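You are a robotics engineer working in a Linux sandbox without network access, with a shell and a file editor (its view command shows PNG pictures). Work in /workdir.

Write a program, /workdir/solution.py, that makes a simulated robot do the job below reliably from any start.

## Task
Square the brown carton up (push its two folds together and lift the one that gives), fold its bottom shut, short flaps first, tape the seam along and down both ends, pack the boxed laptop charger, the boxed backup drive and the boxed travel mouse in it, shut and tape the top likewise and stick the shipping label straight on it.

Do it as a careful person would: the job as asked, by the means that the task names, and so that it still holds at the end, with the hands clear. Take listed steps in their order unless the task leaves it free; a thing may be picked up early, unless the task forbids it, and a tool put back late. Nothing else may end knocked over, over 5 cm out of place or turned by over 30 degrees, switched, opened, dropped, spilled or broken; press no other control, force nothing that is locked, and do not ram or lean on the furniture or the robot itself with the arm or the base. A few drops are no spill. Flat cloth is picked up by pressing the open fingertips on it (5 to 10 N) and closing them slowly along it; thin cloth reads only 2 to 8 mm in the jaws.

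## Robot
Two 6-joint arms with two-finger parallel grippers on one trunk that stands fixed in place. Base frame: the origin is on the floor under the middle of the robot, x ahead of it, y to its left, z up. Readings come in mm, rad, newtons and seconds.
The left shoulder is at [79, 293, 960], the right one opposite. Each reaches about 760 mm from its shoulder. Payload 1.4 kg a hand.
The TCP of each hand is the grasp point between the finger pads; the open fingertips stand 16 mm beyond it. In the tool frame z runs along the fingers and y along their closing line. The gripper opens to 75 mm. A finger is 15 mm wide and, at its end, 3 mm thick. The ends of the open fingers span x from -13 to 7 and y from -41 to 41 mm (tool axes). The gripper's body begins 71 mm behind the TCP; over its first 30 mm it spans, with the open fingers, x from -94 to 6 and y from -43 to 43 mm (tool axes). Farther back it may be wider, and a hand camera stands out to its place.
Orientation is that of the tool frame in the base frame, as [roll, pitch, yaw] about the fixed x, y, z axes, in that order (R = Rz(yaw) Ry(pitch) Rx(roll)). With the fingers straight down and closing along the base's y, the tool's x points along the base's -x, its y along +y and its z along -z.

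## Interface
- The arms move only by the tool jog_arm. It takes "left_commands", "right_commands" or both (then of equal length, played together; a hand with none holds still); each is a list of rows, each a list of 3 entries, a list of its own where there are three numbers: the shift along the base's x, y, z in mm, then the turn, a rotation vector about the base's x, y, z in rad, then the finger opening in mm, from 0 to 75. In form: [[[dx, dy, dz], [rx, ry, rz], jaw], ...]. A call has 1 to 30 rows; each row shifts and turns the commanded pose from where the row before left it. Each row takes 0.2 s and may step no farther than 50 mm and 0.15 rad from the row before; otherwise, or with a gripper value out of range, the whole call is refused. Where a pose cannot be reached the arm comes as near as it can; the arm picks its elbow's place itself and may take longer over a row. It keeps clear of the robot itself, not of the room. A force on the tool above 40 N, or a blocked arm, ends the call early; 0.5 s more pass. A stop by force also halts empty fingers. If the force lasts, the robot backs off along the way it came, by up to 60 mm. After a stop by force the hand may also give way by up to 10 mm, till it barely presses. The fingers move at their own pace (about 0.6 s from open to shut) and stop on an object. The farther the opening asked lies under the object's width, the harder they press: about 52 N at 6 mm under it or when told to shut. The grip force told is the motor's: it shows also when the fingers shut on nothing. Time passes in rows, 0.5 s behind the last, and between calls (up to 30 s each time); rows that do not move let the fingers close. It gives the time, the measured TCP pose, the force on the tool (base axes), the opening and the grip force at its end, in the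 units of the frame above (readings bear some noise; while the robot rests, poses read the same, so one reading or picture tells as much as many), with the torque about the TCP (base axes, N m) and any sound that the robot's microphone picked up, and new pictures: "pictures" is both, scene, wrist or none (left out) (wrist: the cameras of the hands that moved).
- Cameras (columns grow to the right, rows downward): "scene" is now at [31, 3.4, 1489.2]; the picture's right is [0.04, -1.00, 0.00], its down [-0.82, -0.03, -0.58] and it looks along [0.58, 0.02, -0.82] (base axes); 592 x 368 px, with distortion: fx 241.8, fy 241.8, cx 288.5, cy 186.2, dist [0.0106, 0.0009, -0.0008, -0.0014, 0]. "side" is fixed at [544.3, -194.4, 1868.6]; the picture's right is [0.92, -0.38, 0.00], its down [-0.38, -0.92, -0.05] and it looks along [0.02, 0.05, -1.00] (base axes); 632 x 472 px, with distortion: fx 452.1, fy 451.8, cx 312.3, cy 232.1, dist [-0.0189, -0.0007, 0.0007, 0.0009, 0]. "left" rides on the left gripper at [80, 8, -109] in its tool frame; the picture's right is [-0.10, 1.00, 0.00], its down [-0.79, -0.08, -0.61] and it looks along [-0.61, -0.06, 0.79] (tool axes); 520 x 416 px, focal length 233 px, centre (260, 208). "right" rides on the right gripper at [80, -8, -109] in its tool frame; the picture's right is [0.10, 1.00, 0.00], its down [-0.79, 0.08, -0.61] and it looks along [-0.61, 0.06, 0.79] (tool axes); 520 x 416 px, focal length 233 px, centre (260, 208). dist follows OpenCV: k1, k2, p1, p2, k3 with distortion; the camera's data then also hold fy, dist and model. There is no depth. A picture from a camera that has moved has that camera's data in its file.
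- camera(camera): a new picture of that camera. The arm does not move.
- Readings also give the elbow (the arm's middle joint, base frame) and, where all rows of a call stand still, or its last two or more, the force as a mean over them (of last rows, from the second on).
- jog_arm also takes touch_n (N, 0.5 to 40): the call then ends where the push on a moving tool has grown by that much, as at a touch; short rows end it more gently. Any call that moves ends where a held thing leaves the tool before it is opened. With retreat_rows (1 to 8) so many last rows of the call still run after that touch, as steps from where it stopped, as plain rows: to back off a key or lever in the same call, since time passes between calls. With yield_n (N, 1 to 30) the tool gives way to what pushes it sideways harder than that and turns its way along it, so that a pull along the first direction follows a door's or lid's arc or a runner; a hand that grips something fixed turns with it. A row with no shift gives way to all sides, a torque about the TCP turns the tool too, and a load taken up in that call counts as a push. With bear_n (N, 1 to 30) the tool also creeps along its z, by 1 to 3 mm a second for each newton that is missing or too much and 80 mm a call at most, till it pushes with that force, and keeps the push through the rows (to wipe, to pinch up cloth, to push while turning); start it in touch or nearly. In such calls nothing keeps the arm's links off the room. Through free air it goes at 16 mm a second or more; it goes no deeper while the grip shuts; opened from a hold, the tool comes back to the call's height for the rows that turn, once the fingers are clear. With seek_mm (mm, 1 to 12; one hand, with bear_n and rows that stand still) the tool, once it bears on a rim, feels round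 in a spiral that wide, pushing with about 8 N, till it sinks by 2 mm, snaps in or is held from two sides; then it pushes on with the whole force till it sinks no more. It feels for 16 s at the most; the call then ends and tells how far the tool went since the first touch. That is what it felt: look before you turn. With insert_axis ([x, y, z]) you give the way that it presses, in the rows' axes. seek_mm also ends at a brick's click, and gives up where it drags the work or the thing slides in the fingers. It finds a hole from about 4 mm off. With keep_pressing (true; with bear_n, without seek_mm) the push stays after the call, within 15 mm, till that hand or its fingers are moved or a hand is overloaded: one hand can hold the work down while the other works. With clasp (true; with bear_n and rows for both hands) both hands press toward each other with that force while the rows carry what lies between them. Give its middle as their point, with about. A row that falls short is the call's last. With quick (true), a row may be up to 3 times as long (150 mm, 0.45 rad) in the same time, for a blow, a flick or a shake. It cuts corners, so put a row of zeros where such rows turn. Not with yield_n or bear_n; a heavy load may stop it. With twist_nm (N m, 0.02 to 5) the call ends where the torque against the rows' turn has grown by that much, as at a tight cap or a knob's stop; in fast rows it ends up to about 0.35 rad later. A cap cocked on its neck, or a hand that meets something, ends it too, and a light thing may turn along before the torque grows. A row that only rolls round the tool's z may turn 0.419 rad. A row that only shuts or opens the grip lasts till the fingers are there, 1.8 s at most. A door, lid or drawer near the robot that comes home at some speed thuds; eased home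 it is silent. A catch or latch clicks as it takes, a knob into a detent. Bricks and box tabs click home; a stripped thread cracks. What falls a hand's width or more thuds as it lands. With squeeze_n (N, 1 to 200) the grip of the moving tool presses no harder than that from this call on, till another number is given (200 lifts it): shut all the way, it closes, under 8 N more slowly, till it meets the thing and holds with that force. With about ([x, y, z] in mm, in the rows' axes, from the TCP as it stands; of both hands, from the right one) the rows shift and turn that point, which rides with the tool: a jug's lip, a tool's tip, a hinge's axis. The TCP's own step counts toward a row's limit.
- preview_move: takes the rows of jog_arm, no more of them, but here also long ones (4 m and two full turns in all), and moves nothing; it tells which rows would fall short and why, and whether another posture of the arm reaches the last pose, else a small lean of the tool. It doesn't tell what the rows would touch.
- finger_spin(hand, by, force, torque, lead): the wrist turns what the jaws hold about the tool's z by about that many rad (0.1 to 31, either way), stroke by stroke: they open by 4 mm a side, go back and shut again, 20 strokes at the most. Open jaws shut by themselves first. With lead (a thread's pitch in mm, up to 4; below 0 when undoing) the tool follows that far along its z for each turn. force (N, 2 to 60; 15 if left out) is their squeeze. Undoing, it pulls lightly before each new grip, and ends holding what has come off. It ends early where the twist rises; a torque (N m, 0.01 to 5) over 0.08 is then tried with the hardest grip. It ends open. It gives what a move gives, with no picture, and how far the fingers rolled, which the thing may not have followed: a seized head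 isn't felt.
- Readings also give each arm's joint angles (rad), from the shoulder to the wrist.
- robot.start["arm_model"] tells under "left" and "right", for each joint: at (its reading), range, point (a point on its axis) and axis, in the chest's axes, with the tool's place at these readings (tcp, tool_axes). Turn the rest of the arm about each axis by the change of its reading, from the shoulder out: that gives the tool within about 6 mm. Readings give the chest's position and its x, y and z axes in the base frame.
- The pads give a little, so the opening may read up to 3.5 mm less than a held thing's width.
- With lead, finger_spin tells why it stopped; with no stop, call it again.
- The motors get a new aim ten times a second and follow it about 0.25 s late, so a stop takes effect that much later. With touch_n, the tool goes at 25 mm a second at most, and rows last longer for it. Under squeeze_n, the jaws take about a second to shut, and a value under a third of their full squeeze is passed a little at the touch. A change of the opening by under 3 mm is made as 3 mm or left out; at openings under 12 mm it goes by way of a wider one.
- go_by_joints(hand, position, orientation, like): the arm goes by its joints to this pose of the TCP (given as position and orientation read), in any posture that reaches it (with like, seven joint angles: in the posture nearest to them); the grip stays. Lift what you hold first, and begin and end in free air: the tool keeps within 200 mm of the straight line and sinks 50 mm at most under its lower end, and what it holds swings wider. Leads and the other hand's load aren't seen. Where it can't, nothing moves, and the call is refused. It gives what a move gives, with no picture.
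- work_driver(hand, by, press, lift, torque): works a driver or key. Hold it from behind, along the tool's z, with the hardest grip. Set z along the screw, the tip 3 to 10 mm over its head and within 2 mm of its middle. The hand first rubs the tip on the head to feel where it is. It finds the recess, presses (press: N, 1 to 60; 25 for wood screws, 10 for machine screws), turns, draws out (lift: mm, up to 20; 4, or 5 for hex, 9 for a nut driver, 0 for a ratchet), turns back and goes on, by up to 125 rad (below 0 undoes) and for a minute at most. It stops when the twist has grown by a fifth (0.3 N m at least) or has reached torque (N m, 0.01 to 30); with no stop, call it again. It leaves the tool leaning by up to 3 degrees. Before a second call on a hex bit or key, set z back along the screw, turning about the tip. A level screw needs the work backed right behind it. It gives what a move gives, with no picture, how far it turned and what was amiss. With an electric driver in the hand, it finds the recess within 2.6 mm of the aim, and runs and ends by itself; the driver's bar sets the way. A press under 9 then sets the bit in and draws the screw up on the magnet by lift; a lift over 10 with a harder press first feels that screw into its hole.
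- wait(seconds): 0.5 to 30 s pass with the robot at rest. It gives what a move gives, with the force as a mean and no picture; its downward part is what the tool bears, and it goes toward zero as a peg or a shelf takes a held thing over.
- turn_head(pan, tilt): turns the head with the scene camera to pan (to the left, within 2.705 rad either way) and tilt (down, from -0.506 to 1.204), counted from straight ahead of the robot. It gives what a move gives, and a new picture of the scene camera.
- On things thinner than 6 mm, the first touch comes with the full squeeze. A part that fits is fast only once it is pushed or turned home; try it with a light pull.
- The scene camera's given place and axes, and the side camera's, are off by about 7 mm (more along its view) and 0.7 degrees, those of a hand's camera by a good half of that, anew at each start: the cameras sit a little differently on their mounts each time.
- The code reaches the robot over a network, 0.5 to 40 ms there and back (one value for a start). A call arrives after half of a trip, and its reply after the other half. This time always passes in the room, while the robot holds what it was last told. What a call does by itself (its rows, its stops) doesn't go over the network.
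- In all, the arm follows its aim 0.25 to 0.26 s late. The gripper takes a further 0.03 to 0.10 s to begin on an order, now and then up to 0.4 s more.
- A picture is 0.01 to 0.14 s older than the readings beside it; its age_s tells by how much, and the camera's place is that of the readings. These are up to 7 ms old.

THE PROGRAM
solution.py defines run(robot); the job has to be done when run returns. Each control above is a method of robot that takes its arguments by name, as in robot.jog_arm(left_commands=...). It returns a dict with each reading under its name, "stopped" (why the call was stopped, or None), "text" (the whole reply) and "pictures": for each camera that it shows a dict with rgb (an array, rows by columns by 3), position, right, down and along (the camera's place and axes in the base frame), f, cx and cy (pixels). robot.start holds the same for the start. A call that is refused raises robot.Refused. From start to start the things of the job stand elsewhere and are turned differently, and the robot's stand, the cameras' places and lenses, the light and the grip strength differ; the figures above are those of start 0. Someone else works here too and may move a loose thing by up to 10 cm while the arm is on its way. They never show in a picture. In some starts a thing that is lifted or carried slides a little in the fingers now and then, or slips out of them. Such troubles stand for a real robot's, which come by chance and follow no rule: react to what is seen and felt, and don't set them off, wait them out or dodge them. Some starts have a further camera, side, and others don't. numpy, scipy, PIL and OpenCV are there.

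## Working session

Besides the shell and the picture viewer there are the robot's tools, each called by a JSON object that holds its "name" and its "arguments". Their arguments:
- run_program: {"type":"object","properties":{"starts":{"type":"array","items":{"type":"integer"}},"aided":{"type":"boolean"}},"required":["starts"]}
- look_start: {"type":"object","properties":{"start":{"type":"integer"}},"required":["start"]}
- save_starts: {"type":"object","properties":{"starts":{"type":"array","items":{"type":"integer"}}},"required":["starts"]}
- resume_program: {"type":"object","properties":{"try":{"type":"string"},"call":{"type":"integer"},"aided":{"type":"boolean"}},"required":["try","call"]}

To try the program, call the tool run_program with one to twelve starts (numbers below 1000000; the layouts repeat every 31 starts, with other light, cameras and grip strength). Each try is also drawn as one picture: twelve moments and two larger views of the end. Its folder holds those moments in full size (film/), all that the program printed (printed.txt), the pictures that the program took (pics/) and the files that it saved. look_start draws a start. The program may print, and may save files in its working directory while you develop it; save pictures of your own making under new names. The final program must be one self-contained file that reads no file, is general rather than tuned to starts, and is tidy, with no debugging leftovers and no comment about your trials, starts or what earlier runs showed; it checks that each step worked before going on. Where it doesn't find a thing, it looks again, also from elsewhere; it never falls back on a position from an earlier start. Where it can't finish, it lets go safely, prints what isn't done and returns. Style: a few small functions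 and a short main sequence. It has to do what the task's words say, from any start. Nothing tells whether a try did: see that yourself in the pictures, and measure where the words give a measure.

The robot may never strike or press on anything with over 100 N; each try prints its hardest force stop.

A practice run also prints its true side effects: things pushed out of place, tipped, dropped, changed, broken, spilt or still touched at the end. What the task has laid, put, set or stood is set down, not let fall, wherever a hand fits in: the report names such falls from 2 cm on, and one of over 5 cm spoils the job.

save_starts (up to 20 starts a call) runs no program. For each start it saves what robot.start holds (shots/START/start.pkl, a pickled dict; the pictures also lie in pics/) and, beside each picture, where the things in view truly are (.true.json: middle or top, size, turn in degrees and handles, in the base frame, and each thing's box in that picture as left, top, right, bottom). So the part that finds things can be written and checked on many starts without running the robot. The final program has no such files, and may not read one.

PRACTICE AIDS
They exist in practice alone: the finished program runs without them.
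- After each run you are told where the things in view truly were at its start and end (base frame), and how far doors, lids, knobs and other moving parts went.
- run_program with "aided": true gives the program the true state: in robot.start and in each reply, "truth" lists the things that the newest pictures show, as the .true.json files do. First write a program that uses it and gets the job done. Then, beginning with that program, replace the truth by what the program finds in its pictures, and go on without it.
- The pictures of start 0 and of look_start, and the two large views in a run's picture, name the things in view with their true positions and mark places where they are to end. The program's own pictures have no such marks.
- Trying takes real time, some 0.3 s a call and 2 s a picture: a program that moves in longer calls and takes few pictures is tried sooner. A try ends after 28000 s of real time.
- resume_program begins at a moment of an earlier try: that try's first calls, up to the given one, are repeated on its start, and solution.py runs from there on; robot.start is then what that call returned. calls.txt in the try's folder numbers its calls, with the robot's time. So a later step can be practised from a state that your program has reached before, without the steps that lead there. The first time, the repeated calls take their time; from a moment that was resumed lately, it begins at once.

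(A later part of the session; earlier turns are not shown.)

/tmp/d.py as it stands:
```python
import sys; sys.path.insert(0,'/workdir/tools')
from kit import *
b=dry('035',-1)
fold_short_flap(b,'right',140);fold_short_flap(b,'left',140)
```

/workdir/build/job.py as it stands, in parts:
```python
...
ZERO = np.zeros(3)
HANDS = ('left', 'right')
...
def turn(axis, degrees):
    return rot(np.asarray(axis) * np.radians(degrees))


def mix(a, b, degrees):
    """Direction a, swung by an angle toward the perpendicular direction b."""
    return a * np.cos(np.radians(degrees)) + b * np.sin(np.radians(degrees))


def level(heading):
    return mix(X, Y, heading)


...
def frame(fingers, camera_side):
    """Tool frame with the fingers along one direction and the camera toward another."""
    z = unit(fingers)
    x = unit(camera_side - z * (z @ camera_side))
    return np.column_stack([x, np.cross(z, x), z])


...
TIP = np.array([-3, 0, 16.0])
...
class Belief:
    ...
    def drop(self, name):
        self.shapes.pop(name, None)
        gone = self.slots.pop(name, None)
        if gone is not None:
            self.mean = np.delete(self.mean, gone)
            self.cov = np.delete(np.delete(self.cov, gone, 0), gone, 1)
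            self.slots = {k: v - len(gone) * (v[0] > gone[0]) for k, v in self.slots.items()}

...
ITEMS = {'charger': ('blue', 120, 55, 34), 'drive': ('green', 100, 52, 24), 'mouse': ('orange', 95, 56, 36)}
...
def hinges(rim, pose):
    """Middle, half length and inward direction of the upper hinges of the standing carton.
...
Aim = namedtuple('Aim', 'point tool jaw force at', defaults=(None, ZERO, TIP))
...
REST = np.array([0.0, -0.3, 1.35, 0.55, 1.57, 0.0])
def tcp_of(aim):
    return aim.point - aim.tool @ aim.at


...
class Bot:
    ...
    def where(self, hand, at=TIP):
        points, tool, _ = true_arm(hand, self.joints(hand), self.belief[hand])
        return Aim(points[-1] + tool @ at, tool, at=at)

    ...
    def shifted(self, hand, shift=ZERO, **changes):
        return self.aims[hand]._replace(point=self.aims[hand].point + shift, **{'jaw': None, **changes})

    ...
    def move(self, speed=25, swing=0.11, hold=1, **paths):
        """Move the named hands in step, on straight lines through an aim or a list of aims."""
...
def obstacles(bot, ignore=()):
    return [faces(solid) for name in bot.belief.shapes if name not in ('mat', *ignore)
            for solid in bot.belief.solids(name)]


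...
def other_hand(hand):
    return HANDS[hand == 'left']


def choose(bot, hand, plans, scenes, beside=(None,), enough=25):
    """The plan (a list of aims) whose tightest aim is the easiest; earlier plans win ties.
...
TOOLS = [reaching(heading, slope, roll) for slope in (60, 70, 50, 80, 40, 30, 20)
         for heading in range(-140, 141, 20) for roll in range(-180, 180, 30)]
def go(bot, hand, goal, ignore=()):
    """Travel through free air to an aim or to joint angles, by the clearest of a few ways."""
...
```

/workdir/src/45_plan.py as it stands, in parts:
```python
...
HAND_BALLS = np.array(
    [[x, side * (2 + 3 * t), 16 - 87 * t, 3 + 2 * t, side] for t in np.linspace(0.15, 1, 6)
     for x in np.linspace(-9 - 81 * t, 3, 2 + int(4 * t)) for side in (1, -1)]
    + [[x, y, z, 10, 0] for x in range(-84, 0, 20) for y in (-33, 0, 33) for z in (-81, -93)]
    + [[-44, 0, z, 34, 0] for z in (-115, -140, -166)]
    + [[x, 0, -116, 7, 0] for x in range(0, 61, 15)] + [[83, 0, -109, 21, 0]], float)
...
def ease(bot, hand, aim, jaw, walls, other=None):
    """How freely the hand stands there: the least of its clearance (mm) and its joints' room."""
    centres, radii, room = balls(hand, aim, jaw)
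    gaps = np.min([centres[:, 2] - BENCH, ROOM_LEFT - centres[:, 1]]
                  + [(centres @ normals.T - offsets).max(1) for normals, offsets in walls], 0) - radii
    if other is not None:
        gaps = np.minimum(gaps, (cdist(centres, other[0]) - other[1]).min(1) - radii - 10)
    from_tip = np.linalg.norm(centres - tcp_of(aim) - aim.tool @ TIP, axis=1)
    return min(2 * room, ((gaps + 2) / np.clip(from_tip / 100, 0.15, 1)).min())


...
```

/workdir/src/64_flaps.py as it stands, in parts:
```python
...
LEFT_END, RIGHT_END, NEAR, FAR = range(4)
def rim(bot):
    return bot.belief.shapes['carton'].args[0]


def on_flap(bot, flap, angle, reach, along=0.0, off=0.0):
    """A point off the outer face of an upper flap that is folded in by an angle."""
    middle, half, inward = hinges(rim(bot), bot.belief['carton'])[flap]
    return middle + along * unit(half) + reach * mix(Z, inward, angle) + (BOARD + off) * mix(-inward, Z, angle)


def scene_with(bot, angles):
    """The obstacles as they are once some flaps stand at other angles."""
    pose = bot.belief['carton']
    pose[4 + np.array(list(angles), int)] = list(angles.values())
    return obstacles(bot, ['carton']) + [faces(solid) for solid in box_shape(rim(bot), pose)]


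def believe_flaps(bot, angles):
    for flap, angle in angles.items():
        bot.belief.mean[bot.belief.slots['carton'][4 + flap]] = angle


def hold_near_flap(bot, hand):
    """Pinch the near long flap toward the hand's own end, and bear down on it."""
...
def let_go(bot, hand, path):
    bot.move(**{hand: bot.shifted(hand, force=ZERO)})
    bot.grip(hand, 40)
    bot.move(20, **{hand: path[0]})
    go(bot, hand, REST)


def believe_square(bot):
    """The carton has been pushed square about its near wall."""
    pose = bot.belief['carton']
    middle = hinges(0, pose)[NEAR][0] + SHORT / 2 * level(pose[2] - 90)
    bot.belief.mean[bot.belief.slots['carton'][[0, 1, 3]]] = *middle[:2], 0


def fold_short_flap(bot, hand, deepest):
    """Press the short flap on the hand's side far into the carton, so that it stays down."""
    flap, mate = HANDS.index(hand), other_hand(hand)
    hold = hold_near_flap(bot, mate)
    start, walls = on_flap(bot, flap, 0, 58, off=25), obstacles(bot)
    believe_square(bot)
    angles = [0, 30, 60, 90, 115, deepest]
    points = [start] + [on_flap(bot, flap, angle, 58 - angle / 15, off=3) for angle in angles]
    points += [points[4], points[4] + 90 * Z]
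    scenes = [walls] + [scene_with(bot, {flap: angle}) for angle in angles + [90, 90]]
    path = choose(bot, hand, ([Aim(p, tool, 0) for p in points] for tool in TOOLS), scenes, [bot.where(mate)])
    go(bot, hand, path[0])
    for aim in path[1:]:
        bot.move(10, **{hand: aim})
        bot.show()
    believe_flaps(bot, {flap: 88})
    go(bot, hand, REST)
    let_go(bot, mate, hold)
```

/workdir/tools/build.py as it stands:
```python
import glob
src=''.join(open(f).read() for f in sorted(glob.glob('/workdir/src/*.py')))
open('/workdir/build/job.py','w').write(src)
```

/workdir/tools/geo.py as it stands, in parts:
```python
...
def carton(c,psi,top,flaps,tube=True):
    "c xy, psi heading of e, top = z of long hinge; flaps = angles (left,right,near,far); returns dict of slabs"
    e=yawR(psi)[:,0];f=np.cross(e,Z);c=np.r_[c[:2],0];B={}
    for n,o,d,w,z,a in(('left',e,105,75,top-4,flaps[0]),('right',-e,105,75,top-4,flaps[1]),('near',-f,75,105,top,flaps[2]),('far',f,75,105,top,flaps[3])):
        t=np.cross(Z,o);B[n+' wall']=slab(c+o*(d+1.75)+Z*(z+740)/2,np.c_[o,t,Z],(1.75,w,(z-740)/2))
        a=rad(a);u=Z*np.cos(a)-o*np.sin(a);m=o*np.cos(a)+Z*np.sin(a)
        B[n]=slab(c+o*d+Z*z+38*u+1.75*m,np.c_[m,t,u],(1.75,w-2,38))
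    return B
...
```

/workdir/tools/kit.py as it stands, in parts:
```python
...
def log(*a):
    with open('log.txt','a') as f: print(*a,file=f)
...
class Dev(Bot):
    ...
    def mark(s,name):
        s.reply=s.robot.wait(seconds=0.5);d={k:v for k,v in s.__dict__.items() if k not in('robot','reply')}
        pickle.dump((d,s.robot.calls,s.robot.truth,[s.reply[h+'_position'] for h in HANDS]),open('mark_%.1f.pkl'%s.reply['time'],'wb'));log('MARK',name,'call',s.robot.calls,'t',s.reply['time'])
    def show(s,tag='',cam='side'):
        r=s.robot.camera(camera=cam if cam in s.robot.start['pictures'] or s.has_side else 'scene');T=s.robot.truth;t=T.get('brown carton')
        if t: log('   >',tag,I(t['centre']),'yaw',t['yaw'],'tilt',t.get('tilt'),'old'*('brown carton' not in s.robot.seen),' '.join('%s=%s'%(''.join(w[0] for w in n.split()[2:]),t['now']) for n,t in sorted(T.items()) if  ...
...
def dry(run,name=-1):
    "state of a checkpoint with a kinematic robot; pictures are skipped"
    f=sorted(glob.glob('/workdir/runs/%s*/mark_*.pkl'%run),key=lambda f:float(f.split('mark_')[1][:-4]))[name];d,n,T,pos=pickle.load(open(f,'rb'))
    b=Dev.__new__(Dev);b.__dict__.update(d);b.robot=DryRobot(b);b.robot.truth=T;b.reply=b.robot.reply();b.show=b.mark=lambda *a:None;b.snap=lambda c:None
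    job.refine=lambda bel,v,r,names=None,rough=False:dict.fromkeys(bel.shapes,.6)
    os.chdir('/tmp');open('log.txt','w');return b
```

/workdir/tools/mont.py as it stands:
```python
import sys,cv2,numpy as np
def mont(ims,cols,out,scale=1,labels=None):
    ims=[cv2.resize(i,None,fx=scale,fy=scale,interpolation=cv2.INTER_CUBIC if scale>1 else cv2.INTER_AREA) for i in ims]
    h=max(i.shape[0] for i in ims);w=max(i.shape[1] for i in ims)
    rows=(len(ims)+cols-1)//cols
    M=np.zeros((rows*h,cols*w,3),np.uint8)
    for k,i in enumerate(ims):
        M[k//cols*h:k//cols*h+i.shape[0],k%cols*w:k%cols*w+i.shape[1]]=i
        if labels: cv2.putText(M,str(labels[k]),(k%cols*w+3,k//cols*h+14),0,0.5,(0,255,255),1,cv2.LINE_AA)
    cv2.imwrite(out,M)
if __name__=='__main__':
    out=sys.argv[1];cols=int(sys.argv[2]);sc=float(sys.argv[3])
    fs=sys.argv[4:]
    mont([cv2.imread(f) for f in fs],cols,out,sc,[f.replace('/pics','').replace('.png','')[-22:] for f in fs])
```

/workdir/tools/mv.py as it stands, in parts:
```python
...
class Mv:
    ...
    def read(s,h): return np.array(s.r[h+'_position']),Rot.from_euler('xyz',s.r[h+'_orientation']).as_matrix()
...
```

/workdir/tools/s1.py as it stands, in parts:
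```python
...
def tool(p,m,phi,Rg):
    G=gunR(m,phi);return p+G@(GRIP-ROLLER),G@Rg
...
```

```bash
cd /workdir && tools/lg 70
```

```text
go:777 253 l [323 -143 1023] e [-3 2 2] [0 0 -1] F [0 1 0] g40 
hold_near:1045 255 l [327 -140 964] e [-5 2 -3] [1 0 0] F [0 -1 1] g40 
hold_near:1046 256 l [328 -141 964] e [-4 1 -2] [1 0 0] F [0 0 0] g2 
 # gap 2.5
hold_near:1047 257 l [329 -141 965] e [-3 2 -2] [0 0 0] F [0 2 3] g2 
 # ease right 3 (80, 70, 0)
go:777 261 r [468 -303 960] e [-2 -1 -1] [-1 0 0] F [-2 1 -1] g0 
fold_shor:1079 263 r [461 -260 959] e [-5 0 -2] [0 1 1] F [2 -1 1] g0 
 > [351 -178 861] yaw -70 tilt 87 fbf=-3.4 lw=92.6 rbf=2.8 
fold_shor:1079 264 r [452 -233 953] e [-3 0 -1] [0 0 1] F [2 -2 3] g0 
 > [353 -177 861] yaw -70 tilt 88 fbf=-5.4 ftf=2.1 lw=109.3 rbf=6.6 
fold_shor:1079 266 r [447 -214 933] e [-1 -2 -3] [0 0 1] F [3 -2 2] g0 
 > [353 -176 861] yaw -69 tilt 89 fbf=-6.1 ftf=2.4 lw=124.5 rbf=8.4 
fold_shor:1079 267 r [446 -205 909] e [1 0 0] [0 0 1] F [2 -1 0] g0 
 > [353 -177 861] yaw -69 tilt 89 fbf=-5.9 ftf=2.3 lw=134.1 rbf=8 
fold_shor:1079 268 r [451 -208 894] e [4 0 6] [0 -2 0] F [3 -2 7] g0 
 > [350 -178 861] yaw -69 tilt 89 fbf=-5.4 ftf=4.3 lw=135 rbf=9.6 
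fold_shor:1079 270 r [452 -216 874] e [1 3 4] [1 -1 -1] F [3 -1 5] g0 
 > [348 -178 861] yaw -69 tilt 87 fbf=-3.4 ftf=3.6 lw=135 rbf=6.9 
fold_shor:1079 272 r [446 -204 905] e [0 0 -5] [0 -1 0] F [2 0 0] g0 
 > [349 -178 861] yaw -69 tilt 86 fbf=-2 lw=134.8 rbf=4.8 
fold_shor:1079 274 r [443 -205 999] e [-2 -1 -1] [0 -1 0] F [-4 -1 0] g0 
 > [349 -178 861] yaw -69 tilt 86 fbf=-1.8 lw=89.7 
go:777 278 r [438 -296 1330] e [-2 4 -7] [-1 1 1] F [-1 0 -2] g0 
let_go:1053 279 l [328 -140 964] e [-5 2 -2] [0 1 0] F [0 0 1] g2 
let_go:1054 281 l [329 -139 962] e [-3 3 -4] [0 1 0] F [1 -1 1] g40 
let_go:1055 282 l [326 -146 1024] e [0 -2 3] [-1 0 0] F [-1 2 -2] g40 
go:777 286 l [440 298 1335] e [1 -2 -3] [1 1 0] F [-1 -1 0] g40 
 > released [350 -178 861] yaw -68 tilt 90 
 # ease right 21 (21, 83, -90)
go:777 292 r [357 -228 1021] e [-1 1 0] [0 -1 0] F [0 -1 0] g40 
hold_near:1045 294 r [359 -227 968] e [-5 -1 2] [0 0 0] F [0 0 1] g40 
hold_near:1046 296 r [359 -228 967] e [-4 -2 1] [0 0 0] F [0 0 2] g2 
 # gap 2.5
hold_near:1047 296 r [359 -226 967] e [-5 0 1] [0 0 0] F [0 0 10] g2 
 # ease left 4 (-40, 60, -60)
go:777 301 l [380 -31 966] e [0 -1 5] [-1 -1 -1] F [1 1 0] g0 
fold_shor:1079 302 l [387 -52 964] e [-1 -1 3] [-1 0 -1] F [-3 3 -1] g0 
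 > [350 -178 861] yaw -70 tilt 87 fbf=-3.8 lw=87.6 
fold_shor:1079 304 l [396 -76 954] e [-2 1 0] [0 0 -1] F [-1 2 -1] g0 
 > [350 -178 861] yaw -70 tilt 87 fbf=-4 lw=69.9 
fold_shor:1079 305 l [401 -93 935] e [-4 4 -1] [1 1 -1] F [-2 3 -1] g0 
 > [351 -178 861] yaw -70 tilt 87 fbf=-4.2 lbf=2 lw=58.3 
fold_shor:1079 306 l [406 -99 911] e [-2 6 1] [1 0 0] F [0 2 2] g0 
 > [351 -178 861] yaw -70 tilt 88 fbf=-4.4 lbf=1.7 lw=53.3 
fold_shor:1079 308 l [410 -106 899] e [3 -4 12] [-2 -1 0] F [-1 2 9] g0 
 > [352 -177 861] yaw -70 tilt 90 fbf=-7.4 ftf=3.2 lbf=3.2 lw=48.3 
fold_shor:1079 309 l [398 -88 866] e [-4 2 -3] [1 1 0] F [0 0 1] g0 
 > [352 -177 861] yaw -70 tilt 88 fbf=-5 lbf=2.8 lw=54.7 
fold_shor:1079 311 l [408 -102 911] e [0 3 1] [0 0 0] F [-2 2 -1] g0 
 > [352 -178 861] yaw -70 tilt 87 fbf=-3.9 ftf=-1.6 lw=52.1 
fold_shor:1079 313 l [409 -106 1002] e [1 -1 2] [0 -1 0] F [-1 2 -1] g0 
 > [352 -178 861] yaw -70 tilt 86 fbf=-3.3 ftf=-2.2 lw=72.3 
go:777 318 l [438 300 1335] e [-2 1 -2] [-1 1 1] F [1 0 1] g0 
let_go:1053 319 r [361 -227 967] e [-3 -1 1] [0 0 0] F [-2 -1 3] g2 
let_go:1054 320 r [360 -226 967] e [-3 0 1] [0 0 0] F [-1 0 0] g39 
let_go:1055 322 r [357 -227 1018] e [-1 2 -3] [0 0 0] F [0 0 0] g39 
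go:777 327 r [438 -295 1331] e [-2 4 -7] [-1 1 1] F [1 0 0] g39 
 > released [351 -178 861] yaw -70 tilt 90 
go:777 329 l [437 300 1336] e [-2 0 -2] [-1 1 0] F [0 0 1] g0 
go:777 330 r [438 -295 1331] e [-2 4 -7] [-1 1 1] F [0 0 0] g39 
 # ease left 25 (-61, 55, 0)
go:777 334 l [358 -32 1102] e [0 -1 3] [0 -1 1] F [-1 1 0] g75 
 # ease right 25 (32, 55, 0)
go:777 337 r [308 -230 1098] e [1 -1 -1] [0 -1 -1] F [-1 0 0] g74 
watch:853 338 l [358 -32 1102] e [0 -1 3] [0 -1 1] F [0 0 0] g75 
watch:853 338 r [307 -229 1098] e [0 0 -1] [0 -1 0] F [0 0 0] g74 
0.5037593984962406 [429.1 -176.4 110. -17.4 100.7 85.2 -1.7 1.3]
 > [351 -178 861] yaw -70 tilt 90 lw=72.8 
MARK shorts call 181 t 339.8
```

```bash
cd /workdir && python3 - <<'E'
s=open('src/64_flaps.py').read()
a=s.index("    start, walls = on_flap(bot, flap, 0, 58, off=25)");b=s.index("    path = choose(bot, hand, ([Aim(p, tool, 0) for p in points] for tool in TOOLS), scenes, [bot")
s=s[:a]+'''    start, walls = on_flap(bot, flap, 0, 62, -57, 25), obstacles(bot)
    believe_square(bot)
    steps = [(0, -57), (25, -57), (50, -55), (75, -40), (95, -20), (115, 0), (deepest, 0)]
    points = [start] + [on_flap(bot, flap, angle, 62 - angle / 15, along, 3) for angle, along in steps]
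    points += [points[5], points[5] + 90 * Z]
    scenes = [walls] + [scene_with(bot, {flap: angle}) for angle, _ in steps + steps[4:5] * 2]
'''+s[b:]
open('src/64_flaps.py','w').write(s)
E
python3 tools/build.py; python3 /tmp/d.py; grep -E "ease|!!" /tmp/log.txt
```

```text
   # ease left 20 (-61, 49, 11)
   # ease right 7 (60, 70, 0)
   # ease right 21 (21, 83, -90)
   # ease left 0 (-40, 60, -60)
```

{"name": "resume_program", "arguments": {"try": "035_start1", "call": 117, "aided": true}}

```text
start 1: the program ran to its end; ended at 270 s after 19 calls; force stops 1, the hardest at 49 N; side effects: carton right bottom is still touched; carton front bottom is still touched; picture: runs/039_start1/film.png
truly, at the start (base frame, mm): brown carton middle [450.0, -115.0, 742.0], turned -90.0 degrees; boxed laptop charger middle [350.0, 186.0, 757.0], turned 62.0 degrees; brown carton inside top [410.0, -115.0, 818.0], turned -90.0 degrees; boxed backup drive middle [489.0, 132.0, 752.0], turned -122.0 degrees; boxed travel mouse middle [402.0, 323.0, 758.0], turned 32.0 degrees; shipping label middle [614.0, 120.0, 815.0], turned -90.0 degrees; brown carton left bottom flap middle [370.0, -85.0, 748.0], turned to 0.0 degrees (shut 90.0, open 0.0); brown carton front bottom flap middle [366.0, -115.0, 742.0], turned to 0.0 degrees (shut 90.0, open 0.0); brown carton left wall middle [450.0, -85.0, 748.0], turned to 2.0 degrees (shut 90.0, open 0.0); brown carton back bottom flap middle [366.0, -265.0, 751.0], turned to 0.0 degrees (shut 90.0, open 0.0); brown carton back wall middle [450.0, -265.0, 751.0], turned to 178.0 degrees (shut 90.0, open 0.0); brown carton left top flap middle [530.0, -85.0, 748.0], turned to 0.0 degrees (shut 90.0, open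 0.0); brown carton front top flap middle [534.0, -115.0, 742.0], turned to 0.0 degrees (shut 90.0, open 0.0); brown carton back top flap middle [534.0, -265.0, 751.0], turned to 0.0 degrees (shut 90.0, open 0.0); label feeder middle [640.0, 120.0, 777.0], turned -90.0 degrees
truly, at the end (base frame, mm): brown carton middle [374.0, -167.0, 859.0], turned -66.0 degrees; boxed laptop charger middle [350.0, 186.0, 757.0], turned 62.0 degrees; brown carton inside top [444.0, -136.0, 900.0], turned -66.0 degrees; boxed backup drive middle [489.0, 132.0, 752.0], turned -122.0 degrees; boxed travel mouse middle [402.0, 323.0, 758.0], turned 32.0 degrees; shipping label middle [614.0, 120.0, 815.0], turned -90.0 degrees; brown carton front bottom flap middle [367.0, -170.0, 942.0], turned to -9.8 degrees (shut 90.0, open 0.0); brown carton right bottom flap middle [474.0, -202.0, 896.0], turned to 98.3 degrees (shut 90.0, open 0.0); brown carton right wall middle [489.0, -237.0, 860.0], turned to 87.4 degrees (shut 90.0, open 0.0); brown carton left bottom flap middle [402.0, -41.0, 940.0], turned to 0.0 degrees (shut 90.0, open 0.0); brown carton back bottom flap middle [516.0, -111.0, 945.0], turned to -0.5 degrees (shut 90.0, open 0.0); brown carton back wall middle [517.0, -111.0, 861.0], turned to 92.6 degrees (shut 90.0, open 0.0); brown carton left wall middle [403.0, -41.0, 860.0], turned to 87.4 degrees (shut 90.0, open 0.0); brown carton right top flap middle [490.0, -236.0, 780.0], turned to 0.2 degrees (shut 90.0, open 0.0); brown carton front top flap middle [365.0, -171.0, 777.0], turned to -17.0 degrees (shut 90.0, open 0.0); brown carton back top flap middle [518.0, -111.0, 778.0], turned to 0.5 degrees (shut 90.0, open 0.0)
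truly, parts that move: brown carton left bottom flap turns from 90 (shut) to 0 (open) degrees: 0 at the start, 0 to 0 on the way, 0 at the end; brown carton front bottom flap turns from 90 (shut) to 0 (open) degrees: 0 at the start, -9.9 to 0 on the way, -9.8 at the end; brown carton left wall turns from 90 (shut) to 0 (open) degrees: 2 at the start, 2 to 97 on the way, 87.4 at the end; brown carton back bottom flap turns from 90 (shut) to 0 (open) degrees: 0 at the start, -0.5 to 1.2 on the way, -0.5 at the end; brown carton back wall turns from 90 (shut) to 0 (open) degrees: 178 at the start, 83 to 178 on the way, 92.6 at the end; brown carton left top flap turns from 90 (shut) to 0 (open) degrees: 0 at the start, 0 to 0.2 on the way, 0.2 at the end; brown carton front top flap turns from 90 (shut) to 0 (open) degrees: 0 at the start, -17.2 to 1 on the way, -17 at the end; brown carton back top flap turns from 90 (shut) to 0 (open) degrees: 0 at the start, 0 to 0.7 on the way, 0.5 at the end
```

```bash
cd /workdir && tools/lg 70 | grep -vE "^go:|let_go|watch"
```

```text
 # ease left 20 (-61, 49, 11)
hold_near:1045 255 l [328 -140 966] e [-4 2 -1] [0 0 0] F [0 -1 2] g40 
hold_near:1046 256 l [327 -141 965] e [-5 1 -2] [0 0 0] F [1 -1 2] g2 
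 # gap 2.5
hold_near:1047 257 l [329 -140 966] e [-4 2 -1] [0 0 0] F [1 -1 6] g2 
 # ease right 7 (60, 70, 0)
fold_shor:1079 262 r [408 -282 964] e [-5 -3 -1] [0 0 0] F [2 -2 0] g0 
 > [351 -178 861] yaw -70 tilt 87 fbf=-3.3 lw=77.5 rbf=5.1 
fold_shor:1079 263 r [403 -260 961] e [0 -5 0] [-1 -1 0] F [3 -4 4] g0 
 > [353 -177 861] yaw -70 tilt 87 fbf=-4.2 lw=92.4 rbf=16.3 
fold_shor:1079 265 r [398 -242 945] e [0 -8 0] [-2 -1 0] F [2 -3 4] g0 
 > [353 -176 861] yaw -69 tilt 87 fbf=-4.5 lw=97 rbf=37.4 
fold_shor:1079 266 r [404 -224 925] e [-3 -7 1] [-2 0 0] F [0 -3 5] g0 
 > [356 -175 861] yaw -69 tilt 89 fbf=-6.3 lw=87.5 rbf=65.2 
fold_shor:1079 267 r [410 -217 906] e [-15 -9 1] [-2 2 0] F [-4 -2 8] g0 
 > [360 -173 861] yaw -69 tilt 90 fbf=-8.3 lw=87.4 rbf=89 
fold_shor:1079 269 r [419 -211 900] e [-27 -7 14] [-1 4 0] F [-7 -4 33] g0 
 > [371 -168 860] yaw -67 tilt 90 fbf=-9.1 ftf=-12 lw=89.9 rbf=90.2 
 TROUBLE stopped in row 3 (right hand): the force on the tool passed its limit at 49 N (the readings are from [array([433, -206, 896])]
FAILED Trouble('stopped in row 3 (right hand): the force on the tool passed its limit at 49 N (the readings are from after the stop); the commanded pose is n [('run', 5), ('fold_short_flap', 1079), ('
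 > [374 -167 859] yaw -66 tilt 89 fbf=-9.8 ftf=-17.1 lw=87.4 rbf=98.6 
```

```bash
cd /workdir && ls runs/039_start1/pics | tail -8; ls runs/039_start1/film; cat tools/last.py; python3 - <<'E'
import cv2,glob,numpy as np
fs=sorted(glob.glob('/workdir/runs/039_start1/pics/*side.png'))[-3:]
im=[cv2.resize(cv2.imread(f)[130:330,150:380],None,fx=2,fy=2,interpolation=cv2.INTER_CUBIC) for f in fs]
cv2.imwrite('/workdir/v/g.png',np.hstack(im))
E
```

```text
161_side.json
161_side.png
163_side.json
163_side.png
165_side.json
165_side.png
167_side.json
167_side.png
00_249s.png
01_249s.png
02_249s.png
03_263s.png
04_263s.png
05_263s.png
06_263s.png
07_263s.png
08_263s.png
09_270s.png
10_270s.png
11_270s.png
import sys,glob,os,subprocess
# last.py N cols scale [pattern] [run]
n,cols,sc=sys.argv[1:4];pat=sys.argv[4] if len(sys.argv)>4 else ''
run=sys.argv[5] if len(sys.argv)>5 else sorted(glob.glob('/workdir/runs/*'))[-1]
fs=[f for f in sorted(glob.glob(run+'/pics/*.png')) if any(p in os.path.basename(f) for p in pat.split(','))][-int(n):]
subprocess.run(['python3','/workdir/tools/mont.py','/workdir/v/g.png',cols,sc]+fs);print(run,[os.path.basename(f) for f in fs])
```

View /workdir/v/g.png

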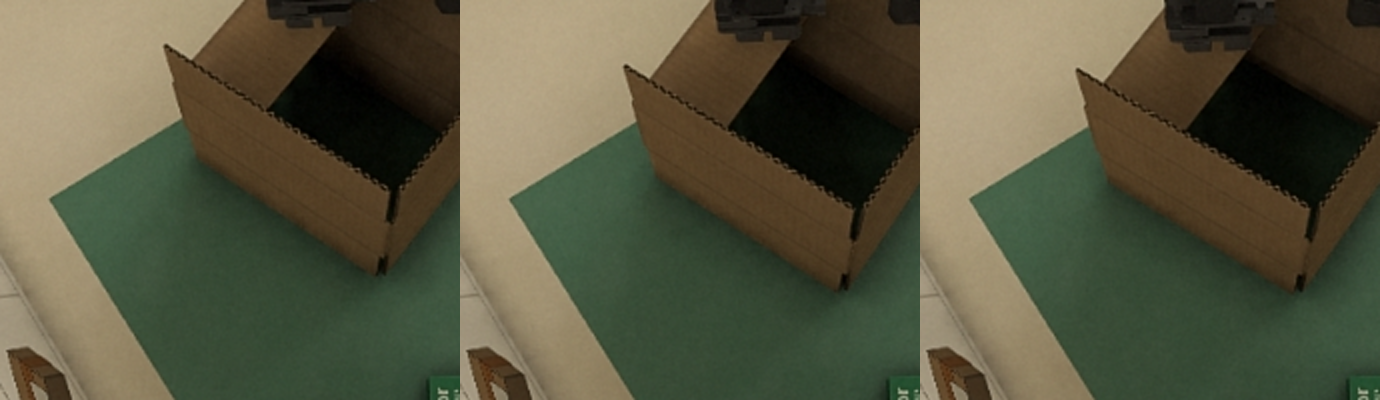

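```bash
cd /workdir && python3 - <<'E'
import cv2,glob,numpy as np
a=cv2.imread('/workdir/runs/039_start1/film.png');print(a.shape)
b=cv2.imread(sorted(glob.glob('/workdir/runs/039_start1/pics/*side.png'))[-2]);print(b.shape)
h=a.shape[0];c=a[int(h*.55):];c=cv2.resize(c,None,fx=.7,fy=.7,interpolation=cv2.INTER_AREA)
b=cv2.resize(b[20:300,170:480],None,fx=c.shape[0]/280,fy=c.shape[0]/280)
cv2.imwrite('/workdir/v/g.png',np.hstack([c,b[:c.shape[0]]]))
E
```

```text
(1000, 1280, 3)
(472, 632, 3)
```

View /workdir/v/g.png

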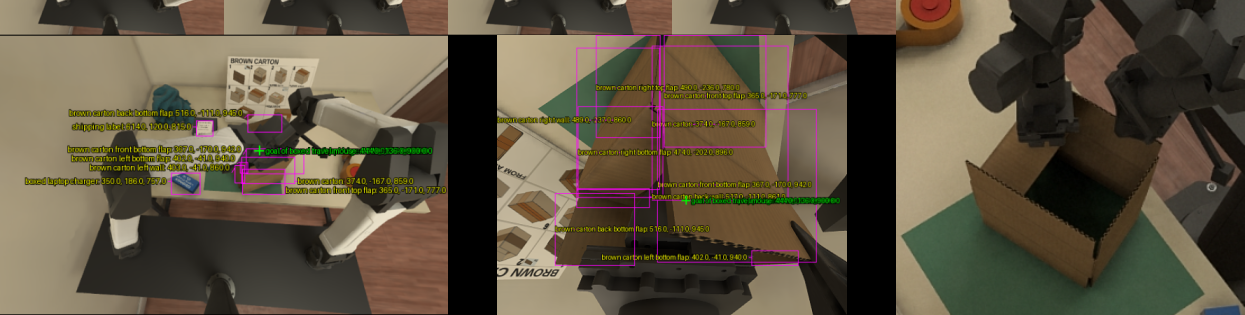

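```bash
cd /workdir && python3 - <<'E'
s=open('src/64_flaps.py').read()
s=s[:s.index("def fold_short_flap")]
s+='''def start_short_flap(bot, hand, flap):
    """Push a short flap in right beside the held wall, where the push cannot skew the carton."""
    start, walls = on_flap(bot, flap, 0, 62, -57, 25), obstacles(bot)
    believe_square(bot)
    angles = [0, 25, 50, 75, 88]
    points = [start] + [on_flap(bot, flap, angle, 62, -57, 3) for angle in angles] + [on_flap(bot, flap, 40, 62, -45, 50)]
    scenes = [walls] + [scene_with(bot, {flap: angle}) for angle in angles + [40]]
    path = choose(bot, hand, ([Aim(p, tool, 0) for p in points] for tool in TOOLS), scenes, [bot.where(other_hand(hand))])
    go(bot, hand, path[0])
    bot.move(10, **{hand: path[1:-1]})
    bot.show('started')
    bot.move(20, **{hand: path[-1]})
    bot.show('let go')
    believe_flaps(bot, {flap: 50})


def crease_short_flap(bot, hand, flap, deepest):
    """Press a short flap far into the carton, so that it stays down."""
    angles = [45, 45, 70, 90, 115, deepest]
    scenes = [scene_with(bot, {flap: angle}) for angle in angles]
    ways = [[on_flap(bot, flap, angle, 55, along, 3 if k else 40) for k, angle in enumerate(angles)] for along in (0, -22, -44)]
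    path = choose(bot, hand, ([Aim(p, tool, 0) for p in way] for tool in TOOLS for way in ways), scenes, [bot.where(other_hand(hand))])
    go(bot, hand, path[0])
    bot.move(10, **{hand: path[1:]})
    bot.show('pressed')
    bot.move(20, **{hand: path[-2::-1]})
    bot.show('let go')
    believe_flaps(bot, {flap: 88})


def fold_short_flap(bot, hand, deepest):
    flap, mate = HANDS.index(hand), other_hand(hand)
    hold = hold_near_flap(bot, mate)
    start_short_flap(bot, hand, flap)
    crease_short_flap(bot, hand, flap, deepest)
    go(bot, hand, REST)
    let_go(bot, mate, hold)
'''
open('src/64_flaps.py','w').write(s)
E
python3 tools/build.py; cat > /tmp/d.py <<'E'
import sys; sys.path.insert(0,'/workdir/tools')
from kit import *
for xy,psi in(((430,-172),110),((430,-100),100),((430,-60),90),((400,-30),90)):
  b=dry('035',-1);b.belief.mean[b.belief.slots['carton'][:3]]=*xy,psi
  for n in ITEMS:b.belief.drop(n)
  try:fold_short_flap(b,'right',140);fold_short_flap(b,'left',140)
  except Trouble as e:print(e)
  print(xy,psi,' | '.join(l.strip()[7:] for l in open('/tmp/log.txt') if 'ease' in l))
E
time python3 /tmp/d.py
```

```text
(430, -172) 110 left 20 (-62, 49, 11) | right 6 (80, 70, 30) | right 12 (80, 80, 0) | sh:1089 20 r [ 427 -220  865] e [0 0 0] [0 0 0] F [0 0 0] g0 | sh:1091 22 r [ 438 -251  973] e [0 0 0] [0 0 0] F [0 0 0] g0 | right 21 (20, 83, -90) | left 25 (-80, 40, -90) | left 6 (-80, 60, -90) | sh:1089 60 l [ 362 -106  865] e [0 0 0] [0 0 0] F [0 0 0] g0 | sh:1091 62 l [351 -76 973] e [0 0 0] [0 0 0] F [0 0 0] g0
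(430, -100) 100 left 20 (-72, 49, 11) | right 10 (60, 80, 0) | right 14 (40, 70, -30) | sh:1089 19 r [ 440 -143  865] e [0 0 0] [0 0 0] F [0 0 0] g0 | sh:1091 21 r [ 446 -175  973] e [0 0 0] [0 0 0] F [0 0 0] g0 | right 25 (88, 59, -14) | left 20 (-80, 50, -90) | left 10 (-40, 80, 0) | sh:1089 59 l [396 -20 865] e [0 0 0] [0 0 0] F [0 0 0] g0 | sh:1091 61 l [393  10 973] e [ 2 -2  0] [ 0 -1  0] F [0 0 0] g0
(430, -60) 90 left 20 (-82, 49, 11) | right 18 (100, 50, 120) | right 13 (80, 80, 30) | sh:1089 22 r [ 411 -104  865] e [0 0 0] [0 0 0] F [0 0 0] g0 | sh:1091 24 r [ 411 -137  973] e [0 0 0] [0 0 0] F [0 0 0] g0 | right 25 (78, 59, -14) | left 25 (-100, 40, -90) | left 12 (-60, 80, 0) | sh:1089 61 l [411  25 865] e [0 0 0] [0 0 0] F [0 0 0] g0 | sh:1091 63 l [411  57 973] e [0 0 0] [0 0 0] F [0 0 0] g0
(400, -30) 90 left 20 (-82, 49, 11) | right 25 (100, 40, 90) | right 13 (80, 80, 30) | sh:1089 21 r [381 -74 865] e [0 0 0] [0 0 0] F [0 0 0] g0 | sh:1091 24 r [ 381 -107  973] e [0 0 0] [0 0 0] F [0 0 0] g0 | right 25 (78, 59, -14) | left 25 (-100, 40, -90) | left 13 (-80, 80, -30) | sh:1089 59 l [381  55 865] e [0 0 0] [0 0 0] F [0 0 0] g0 | sh:1091 62 l [381  87 973] e [0 0 0] [0 0 0] F [0 0 0] g0
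real	0m22.108s
user	0m22.168s
sys	0m0.077s
```

{"name": "resume_program", "arguments": {"try": "035_start1", "call": 117, "aided": true}}

```text
start 1: the program ran to its end; ended at 346 s after 50 calls; force stops 0; side effects: none; picture: runs/040_start1/film.png
truly, at the start (base frame, mm): brown carton middle [450.0, -115.0, 742.0], turned -90.0 degrees; boxed laptop charger middle [350.0, 186.0, 757.0], turned 62.0 degrees; brown carton inside top [410.0, -115.0, 818.0], turned -90.0 degrees; boxed backup drive middle [489.0, 132.0, 752.0], turned -122.0 degrees; boxed travel mouse middle [402.0, 323.0, 758.0], turned 32.0 degrees; shipping label middle [614.0, 120.0, 815.0], turned -90.0 degrees; brown carton left bottom flap middle [370.0, -85.0, 748.0], turned to 0.0 degrees (shut 90.0, open 0.0); brown carton front bottom flap middle [366.0, -115.0, 742.0], turned to 0.0 degrees (shut 90.0, open 0.0); brown carton left wall middle [450.0, -85.0, 748.0], turned to 2.0 degrees (shut 90.0, open 0.0); brown carton back bottom flap middle [366.0, -265.0, 751.0], turned to 0.0 degrees (shut 90.0, open 0.0); brown carton back wall middle [450.0, -265.0, 751.0], turned to 178.0 degrees (shut 90.0, open 0.0); brown carton left top flap middle [530.0, -85.0, 748.0], turned to 0.0 degrees (shut 90.0, open 0.0); brown carton front top flap middle [534.0, -115.0, 742.0], turned to 0.0 degrees (shut 90.0, open 0.0); brown carton back top flap middle [534.0, -265.0, 751.0], turned to 0.0 degrees (shut 90.0, open 0.0); label feeder middle [640.0, 120.0, 777.0], turned -90.0 degrees
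truly, at the end (base frame, mm): brown carton middle [349.0, -178.0, 861.0], turned -71.0 degrees; boxed laptop charger middle [350.0, 186.0, 757.0], turned 62.0 degrees; brown carton inside top [421.0, -153.0, 901.0], turned -71.0 degrees; boxed backup drive middle [489.0, 132.0, 752.0], turned -122.0 degrees; boxed travel mouse middle [402.0, 323.0, 758.0], turned 32.0 degrees; shipping label middle [614.0, 120.0, 815.0], turned -90.0 degrees; brown carton front bottom flap middle [348.0, -178.0, 945.0], turned to -1.2 degrees (shut 90.0, open 0.0); brown carton left bottom flap middle [397.0, -89.0, 918.0], turned to 66.8 degrees (shut 90.0, open 0.0); brown carton right bottom flap middle [447.0, -223.0, 918.0], turned to 67.6 degrees (shut 90.0, open 0.0); brown carton back bottom flap middle [496.0, -134.0, 945.0], turned to 0.2 degrees (shut 90.0, open 0.0); brown carton left wall middle [387.0, -55.0, 861.0], turned to 87.3 degrees (shut 90.0, open 0.0); brown carton right wall middle [457.0, -257.0, 861.0], turned to 87.3 degrees (shut 90.0, open 0.0); brown carton back wall middle [496.0, -134.0, 861.0], turned to 92.7 degrees (shut 90.0, open 0.0); brown carton left top flap middle [387.0, -55.0, 782.0], turned to 0.2 degrees (shut 90.0, open 0.0); brown carton front top flap middle [349.0, -178.0, 778.0], turned to 0.1 degrees (shut 90.0, open 0.0); brown carton right top flap middle [457.0, -257.0, 782.0], turned to 0.1 degrees (shut 90.0, open 0.0)
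truly, parts that move: brown carton left bottom flap turns from 90 (shut) to 0 (open) degrees: 0 at the start, 0 to 129.8 on the way, 66.8 at the end; brown carton front bottom flap turns from 90 (shut) to 0 (open) degrees: 0 at the start, -6.2 to 0 on the way, -1.2 at the end; brown carton left wall turns from 90 (shut) to 0 (open) degrees: 2 at the start, 2 to 93 on the way, 87.3 at the end; brown carton back bottom flap turns from 90 (shut) to 0 (open) degrees: 0 at the start, 0 to 1.2 on the way, 0.2 at the end; brown carton back wall turns from 90 (shut) to 0 (open) degrees: 178 at the start, 87 to 178 on the way, 92.7 at the end; brown carton left top flap turns from 90 (shut) to 0 (open) degrees: 0 at the start, 0 to 0.2 on the way, 0.2 at the end; brown carton front top flap turns from 90 (shut) to 0 (open) degrees: 0 at the start, -0.3 to 2.8 on the way, 0.1 at the end; brown carton back top flap turns from 90 (shut) to 0 (open) degrees: 0 at the start, 0 to 0.7 on the way, 0.7 at the end
```

```bash
cd /workdir && tools/lg 70 | grep -vE "^go:|let_go|watch|hold_n"
```

```text
 # ease left 20 (-61, 49, 11)
 # gap 2.5
 # ease right 6 (80, 80, 0)
start_sho:1075 264 r [392 -223 915] e [3 -8 3] [-2 -2 1] F [2 -4 3] g0 
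 > started [350 -178 861] yaw -70 tilt 87 fbf=-3.9 ftf=2.3 lw=93 rbf=77.6 
start_sho:1077 266 r [420 -270 985] e [-1 0 1] [0 -1 0] F [-2 0 -1] g0 
 > let go [351 -178 861] yaw -70 tilt 87 fbf=-3.9 ftf=1.9 lw=86.6 rbf=38.1 
 # ease right 12 (80, 80, 0)
crease_sh:1089 273 r [421 -216 869] e [-8 7 4] [1 1 0] F [0 3 4] g0 
 > pressed [350 -178 861] yaw -70 tilt 88 fbf=-4.4 ftf=2.8 lw=86.7 rbf=129.1 
crease_sh:1091 276 r [437 -251 971] e [-3 2 -2] [0 0 0] F [-3 0 -1] g0 
 > let go [351 -178 861] yaw -70 tilt 87 fbf=-4 ftf=1.8 lw=87.4 rbf=69.1 
 > released [349 -178 861] yaw -69 tilt 90 rbf=69 
 # ease right 21 (21, 83, -90)
 # gap 2.5
 # ease left 24 (-80, 40, -90)
start_sho:1075 307 l [353 -133 918] e [-5 1 6] [-1 1 -1] F [-1 2 3] g0 
 > started [350 -178 861] yaw -70 tilt 89 fbf=-5.3 lbf=79.3 lw=87.3 rbf=69 
start_sho:1077 309 l [351 -72 985] e [3 -1 0] [0 -1 1] F [1 -1 0] g0 
 > let go [351 -177 861] yaw -70 tilt 89 fbf=-6.2 lbf=39.1 lw=87.3 rbf=67.7 
 # ease left 6 (-80, 60, -90)
crease_sh:1089 317 l [362 -117 869] e [-1 -8 4] [-1 0 0] F [1 -2 2] g0 
 > pressed [350 -177 861] yaw -70 tilt 89 fbf=-6 lbf=129.8 lw=87.3 rbf=67.6 
crease_sh:1091 320 l [352 -83 971] e [0 -4 -2] [0 0 0] F [2 -2 1] g0 
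 > let go [351 -177 861] yaw -70 tilt 89 fbf=-6 lbf=66.9 lw=87.3 rbf=67.6 
 > released [349 -178 861] yaw -71 tilt 90 rbf=67.6 
 # ease left 25 (-61, 55, 0)
 # ease right 25 (32, 55, 0)
0.7133956386292835 [423.1 -159.2 109.7 -2.8 83.6 61.7 -0.8 -0.3]
 > [349 -178 861] yaw -71 tilt 90 lbf=66.8 lw=87.3 rbf=67.6 
MARK shorts call 167 t 345.6
```

```bash
cd /workdir
python3 - <<'E'
s=open('src/64_flaps.py').read()
s=s[:s.index("def start_short_flap")]
s+='''def fold_path(bot, hand, flap, steps, ways, tools, jaw=0, down={}):
    """Aims that bring a fingertip onto a flap and swing it through some angles, on the clearest way.

    A way is the reach from the hinge and the place along it. With open jaws the flap stands
    between the fingers, and the outer finger pushes it.
    """
    inward = hinges(rim(bot), bot.belief['carton'])[flap][2]
    now = bot.belief['carton'][4 + flap]

    def path(tool, way):
        tip = TIP - jaw / 2 * Y * np.sign(inward @ tool[:, 1])
        points = [on_flap(bot, flap, angle, *way, off) for angle, off in [(now, 22), (now, 2)] + [(a, 1) for a in steps]]
        return [Aim(point, tool, jaw, at=tip) for point in [points[0] + 45 * Z * (jaw > 0)] + points]
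    scenes = [scene_with(bot, {flap: angle}) for angle in [now] * 3 + list(steps)]
    return choose(bot, hand, (path(tool, way) for tool in tools for way in ways), scenes, [bot.where(other_hand(hand))])


def fold(bot, hand, flap, path, angle):
    go(bot, hand, path[0])
    bot.move(12, **{hand: path[1:]})
    believe_flaps(bot, {flap: angle})
    bot.show(flap)


def withdraw(bot, hand):
    aim = bot.shifted(hand)
    bot.move(15, **{hand: bot.shifted(hand, 30 * Z - 50 * aim.tool[:, 2], force=ZERO)})


def straddling(closing, slopes, twists=(0,)):
    """Tool frames whose jaws close along a level direction."""
    ahead = np.cross(closing, Z)
    return [frame(fingers, side * np.cross(turn(Z, twist) @ closing, fingers)) for twist in twists for slope in slopes
            for fingers in [turn(Z, twist) @ mix(ahead, -Z, slope)] for side in (1, -1)]


def shut_flaps(bot):
    """Fold the short flaps, then the long ones; the left hand ends up holding all four down."""
    hold = hold_near_flap(bot, 'left')
    skewed = on_flap(bot, RIGHT_END, 0, 62, -57, 22)
    believe_square(bot)
    path = fold_path(bot, 'right', RIGHT_END, (25, 50, 75, 96), [(60, -57)], TOOLS)
    fold(bot, 'right', RIGHT_END, path, 92)
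    let_go(bot, 'left', hold)
    bot.show('let go')
    along = level(bot.belief['carton'][2])
    path = fold_path(bot, 'left', LEFT_END, (25, 50, 75, 94), [(66, s) for s in (20, 35, 5)],
                     straddling(along, (70, 60, 80, 50, 90), (0, -10)), 75)
    fold(bot, 'left', LEFT_END, path, 92)
    withdraw(bot, 'right')
    bot.show('covered')
    path = fold_path(bot, 'right', NEAR, (15, 30, 50), [(60, s) for s in (-70, -85)], TOOLS)
    fold(bot, 'right', NEAR, path, 50)
    withdraw(bot, 'left')
    go(bot, 'left', REST)
    bot.show('left away')
    reach, place = 60, (path[-1].point - hinges(rim(bot), bot.belief['carton'])[NEAR][0]) @ along
    bot.move(12, right=[path[-1]._replace(point=on_flap(bot, NEAR, angle, reach, place, 1)) for angle in (70, 90)])
    bot.move(right=bot.shifted('right', force=-6 * Z))
    believe_flaps(bot, {NEAR: 90})
    bot.show('near down')
    path = fold_path(bot, 'left', FAR, (25, 50, 70, 90), [(52, s) for s in (60, 45)],
                     straddling(np.cross(along, Z), (50, 40, 60, 30), (0, 10, 20)), 50)
    fold(bot, 'left', FAR, path, 90)
    bot.move(left=bot.shifted('left', force=-8 * Z))
    withdraw(bot, 'right')
    go(bot, 'right', REST)
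    bot.show('shut')
'''
open('src/64_flaps.py','w').write(s)
E
python3 tools/build.py; cat > /tmp/d.py <<'E'
import sys; sys.path.insert(0,'/workdir/tools')
from kit import *
for xy,psi in(((430,-172),110),((430,-130),100),((420,-100),90),((390,-130),100),((390,-170),110)):
  b=dry('035',-1);b.belief.mean[b.belief.slots['carton'][:3]]=*xy,psi
  for n in ITEMS:b.belief.drop(n)
  try:shut_flaps(b)
  except Trouble as e:print(e)
  print(xy,psi,' | '.join(l.strip()[7:] for l in open('/tmp/log.txt') if '# ease' in l))
E
time python3 /tmp/d.py
```

```text
the left hand finds no room
(430, -172) 110 left 20 (-62, 49, 11) | right 5 (120, 80, 30) | left -21 (10, 50, 180)
the left hand finds no room
(430, -130) 100 left 20 (-72, 49, 11) | right 10 (100, 70, 90) | left -11 (10, 70, 180)
(420, -100) 90 left 20 (-82, 49, 11) | right 15 (100, 60, 120) | left 8 (-10, 60, 0) | right 25 (20, 30, -90) | left 8 (-90, 40, 0)
(390, -130) 100 left 20 (-72, 49, 11) | right 13 (100, 60, 90) | left 2 (0, 50, 0) | right 25 (40, 30, -60) | left 8 (-80, 50, 0)
the left hand finds no room
(390, -170) 110 left 20 (-62, 49, 11) | right 8 (100, 70, 90) | left -5 (10, 50, 0)
real	0m17.675s
user	0m17.683s
sys	0m0.093s
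```

```bash
cd /workdir && python3 - <<'E'
s=open('src/45_plan.py').read()
s=s.replace("""    from_tip = np.linalg.norm(centres - tcp_of(aim) - aim.tool @ TIP, axis=1)
    return min(2 * room, ((gaps + 2) / np.clip(from_tip / 100, 0.15, 1)).min())""","""    from_tip = np.r_[TIP[2] - HAND_BALLS[:, 2], [100] * 9]
    return min(2 * room, ((gaps + 2) / np.clip(from_tip / 100, 0.15, 1)).min())""")
open('src/45_plan.py','w').write(s)
s=open('src/64_flaps.py').read()
s=s[:s.index("def shut_flaps")]
s+='''def shut_short_flaps(bot):
    along = level(bot.belief['carton'][2])
    path = fold_path(bot, 'left', LEFT_END, (75, 96), [(55, s) for s in (-57, -40, 0)], [t for t in TOOLS if t[2, 2] > -0.7])
    fold(bot, 'left', LEFT_END, path, 92)
    path = fold_path(bot, 'right', RIGHT_END, (75, 94), [(66, s) for s in (20, 35, 5)],
                     straddling(along, (70, 60, 80, 50, 90), (0, -10)), 75)
    fold(bot, 'right', RIGHT_END, path, 92)
    withdraw(bot, 'left')
    bot.show('covered')


def shut_long_flaps(bot):
    along = level(bot.belief['carton'][2])
    path = fold_path(bot, 'left', NEAR, (15, 30, 50), [(60, s) for s in (70, 85)], TOOLS)
    fold(bot, 'left', NEAR, path, 50)
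    withdraw(bot, 'right')
    bot.show('right away')
    path = fold_path(bot, 'right', NEAR, (70, 90), [(55, s) for s in (-60, -80)], TOOLS)
    fold(bot, 'right', NEAR, path, 90)
    bot.move(right=bot.shifted('right', force=-6 * Z))
    withdraw(bot, 'left')
    bot.show('near down')
    path = fold_path(bot, 'left', FAR, (25, 50, 70, 90), [(52, s) for s in (60, 45)],
                     straddling(np.cross(along, Z), (50, 40, 60, 30), (0, 10, 20)), 50)
    fold(bot, 'left', FAR, path, 90)
    bot.move(left=bot.shifted('left', force=-8 * Z))
    withdraw(bot, 'right')
    go(bot, 'right', REST)
    bot.show('shut')
'''
open('src/64_flaps.py','w').write(s)
E
python3 tools/build.py; cat > /tmp/d.py <<'E'
import sys; sys.path.insert(0,'/workdir/tools')
from kit import *
for xy,psi in(((423,-159),110),((430,-130),100),((420,-100),90),((390,-170),120)):
  b=dry('040',-1);b.belief.mean[b.belief.slots['carton'][:3]]=*xy,psi;believe_flaps(b,{0:67,1:67})
  for n in ITEMS:b.belief.drop(n)
  try:go(b,'right',REST);shut_short_flaps(b);shut_long_flaps(b)
  except Trouble as e:print(e)
  print(xy,psi,' | '.join(l.strip()[7:] for l in open('/tmp/log.txt') if '# ease' in l))
E
time python3 /tmp/d.py
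```

```text
(423, -159) 110 left 19 (-40, 40, -60) | right 17 (20, 70, 0) | left 25 (-60, 60, -60) | right 25 (-60, 60, -30) | left 8 (-70, 40, 0)
(430, -130) 100 left 25 (-80, 40, -90) | right 17 (10, 70, 0) | left 25 (-40, 40, 0) | right 25 (-60, 60, -30) | left 8 (-80, 40, 0)
(420, -100) 90 left 19 (-60, 40, -60) | right 17 (0, 70, 0) | left 25 (-80, 60, -60) | right 25 (-40, 60, -120) | left 8 (-90, 40, 0)
(390, -170) 120 left 25 (-60, 40, -90) | right 17 (30, 70, 0) | left 25 (-20, 40, 0) | right 25 (-40, 60, -30) | left 8 (-60, 40, 0)
real	0m20.045s
user	0m20.144s
sys	0m0.060s
```

```bash
cd /workdir && cat > solution.py <<'E'
import sys; sys.path.insert(0,'/workdir/tools')
from kit import *
@guard
def run(b):
    believe_flaps(b,{0:67,1:67});go(b,'right',REST)
    shut_short_flaps(b);shut_long_flaps(b);b.mark('shut')
E
```

```text
(no output)
```

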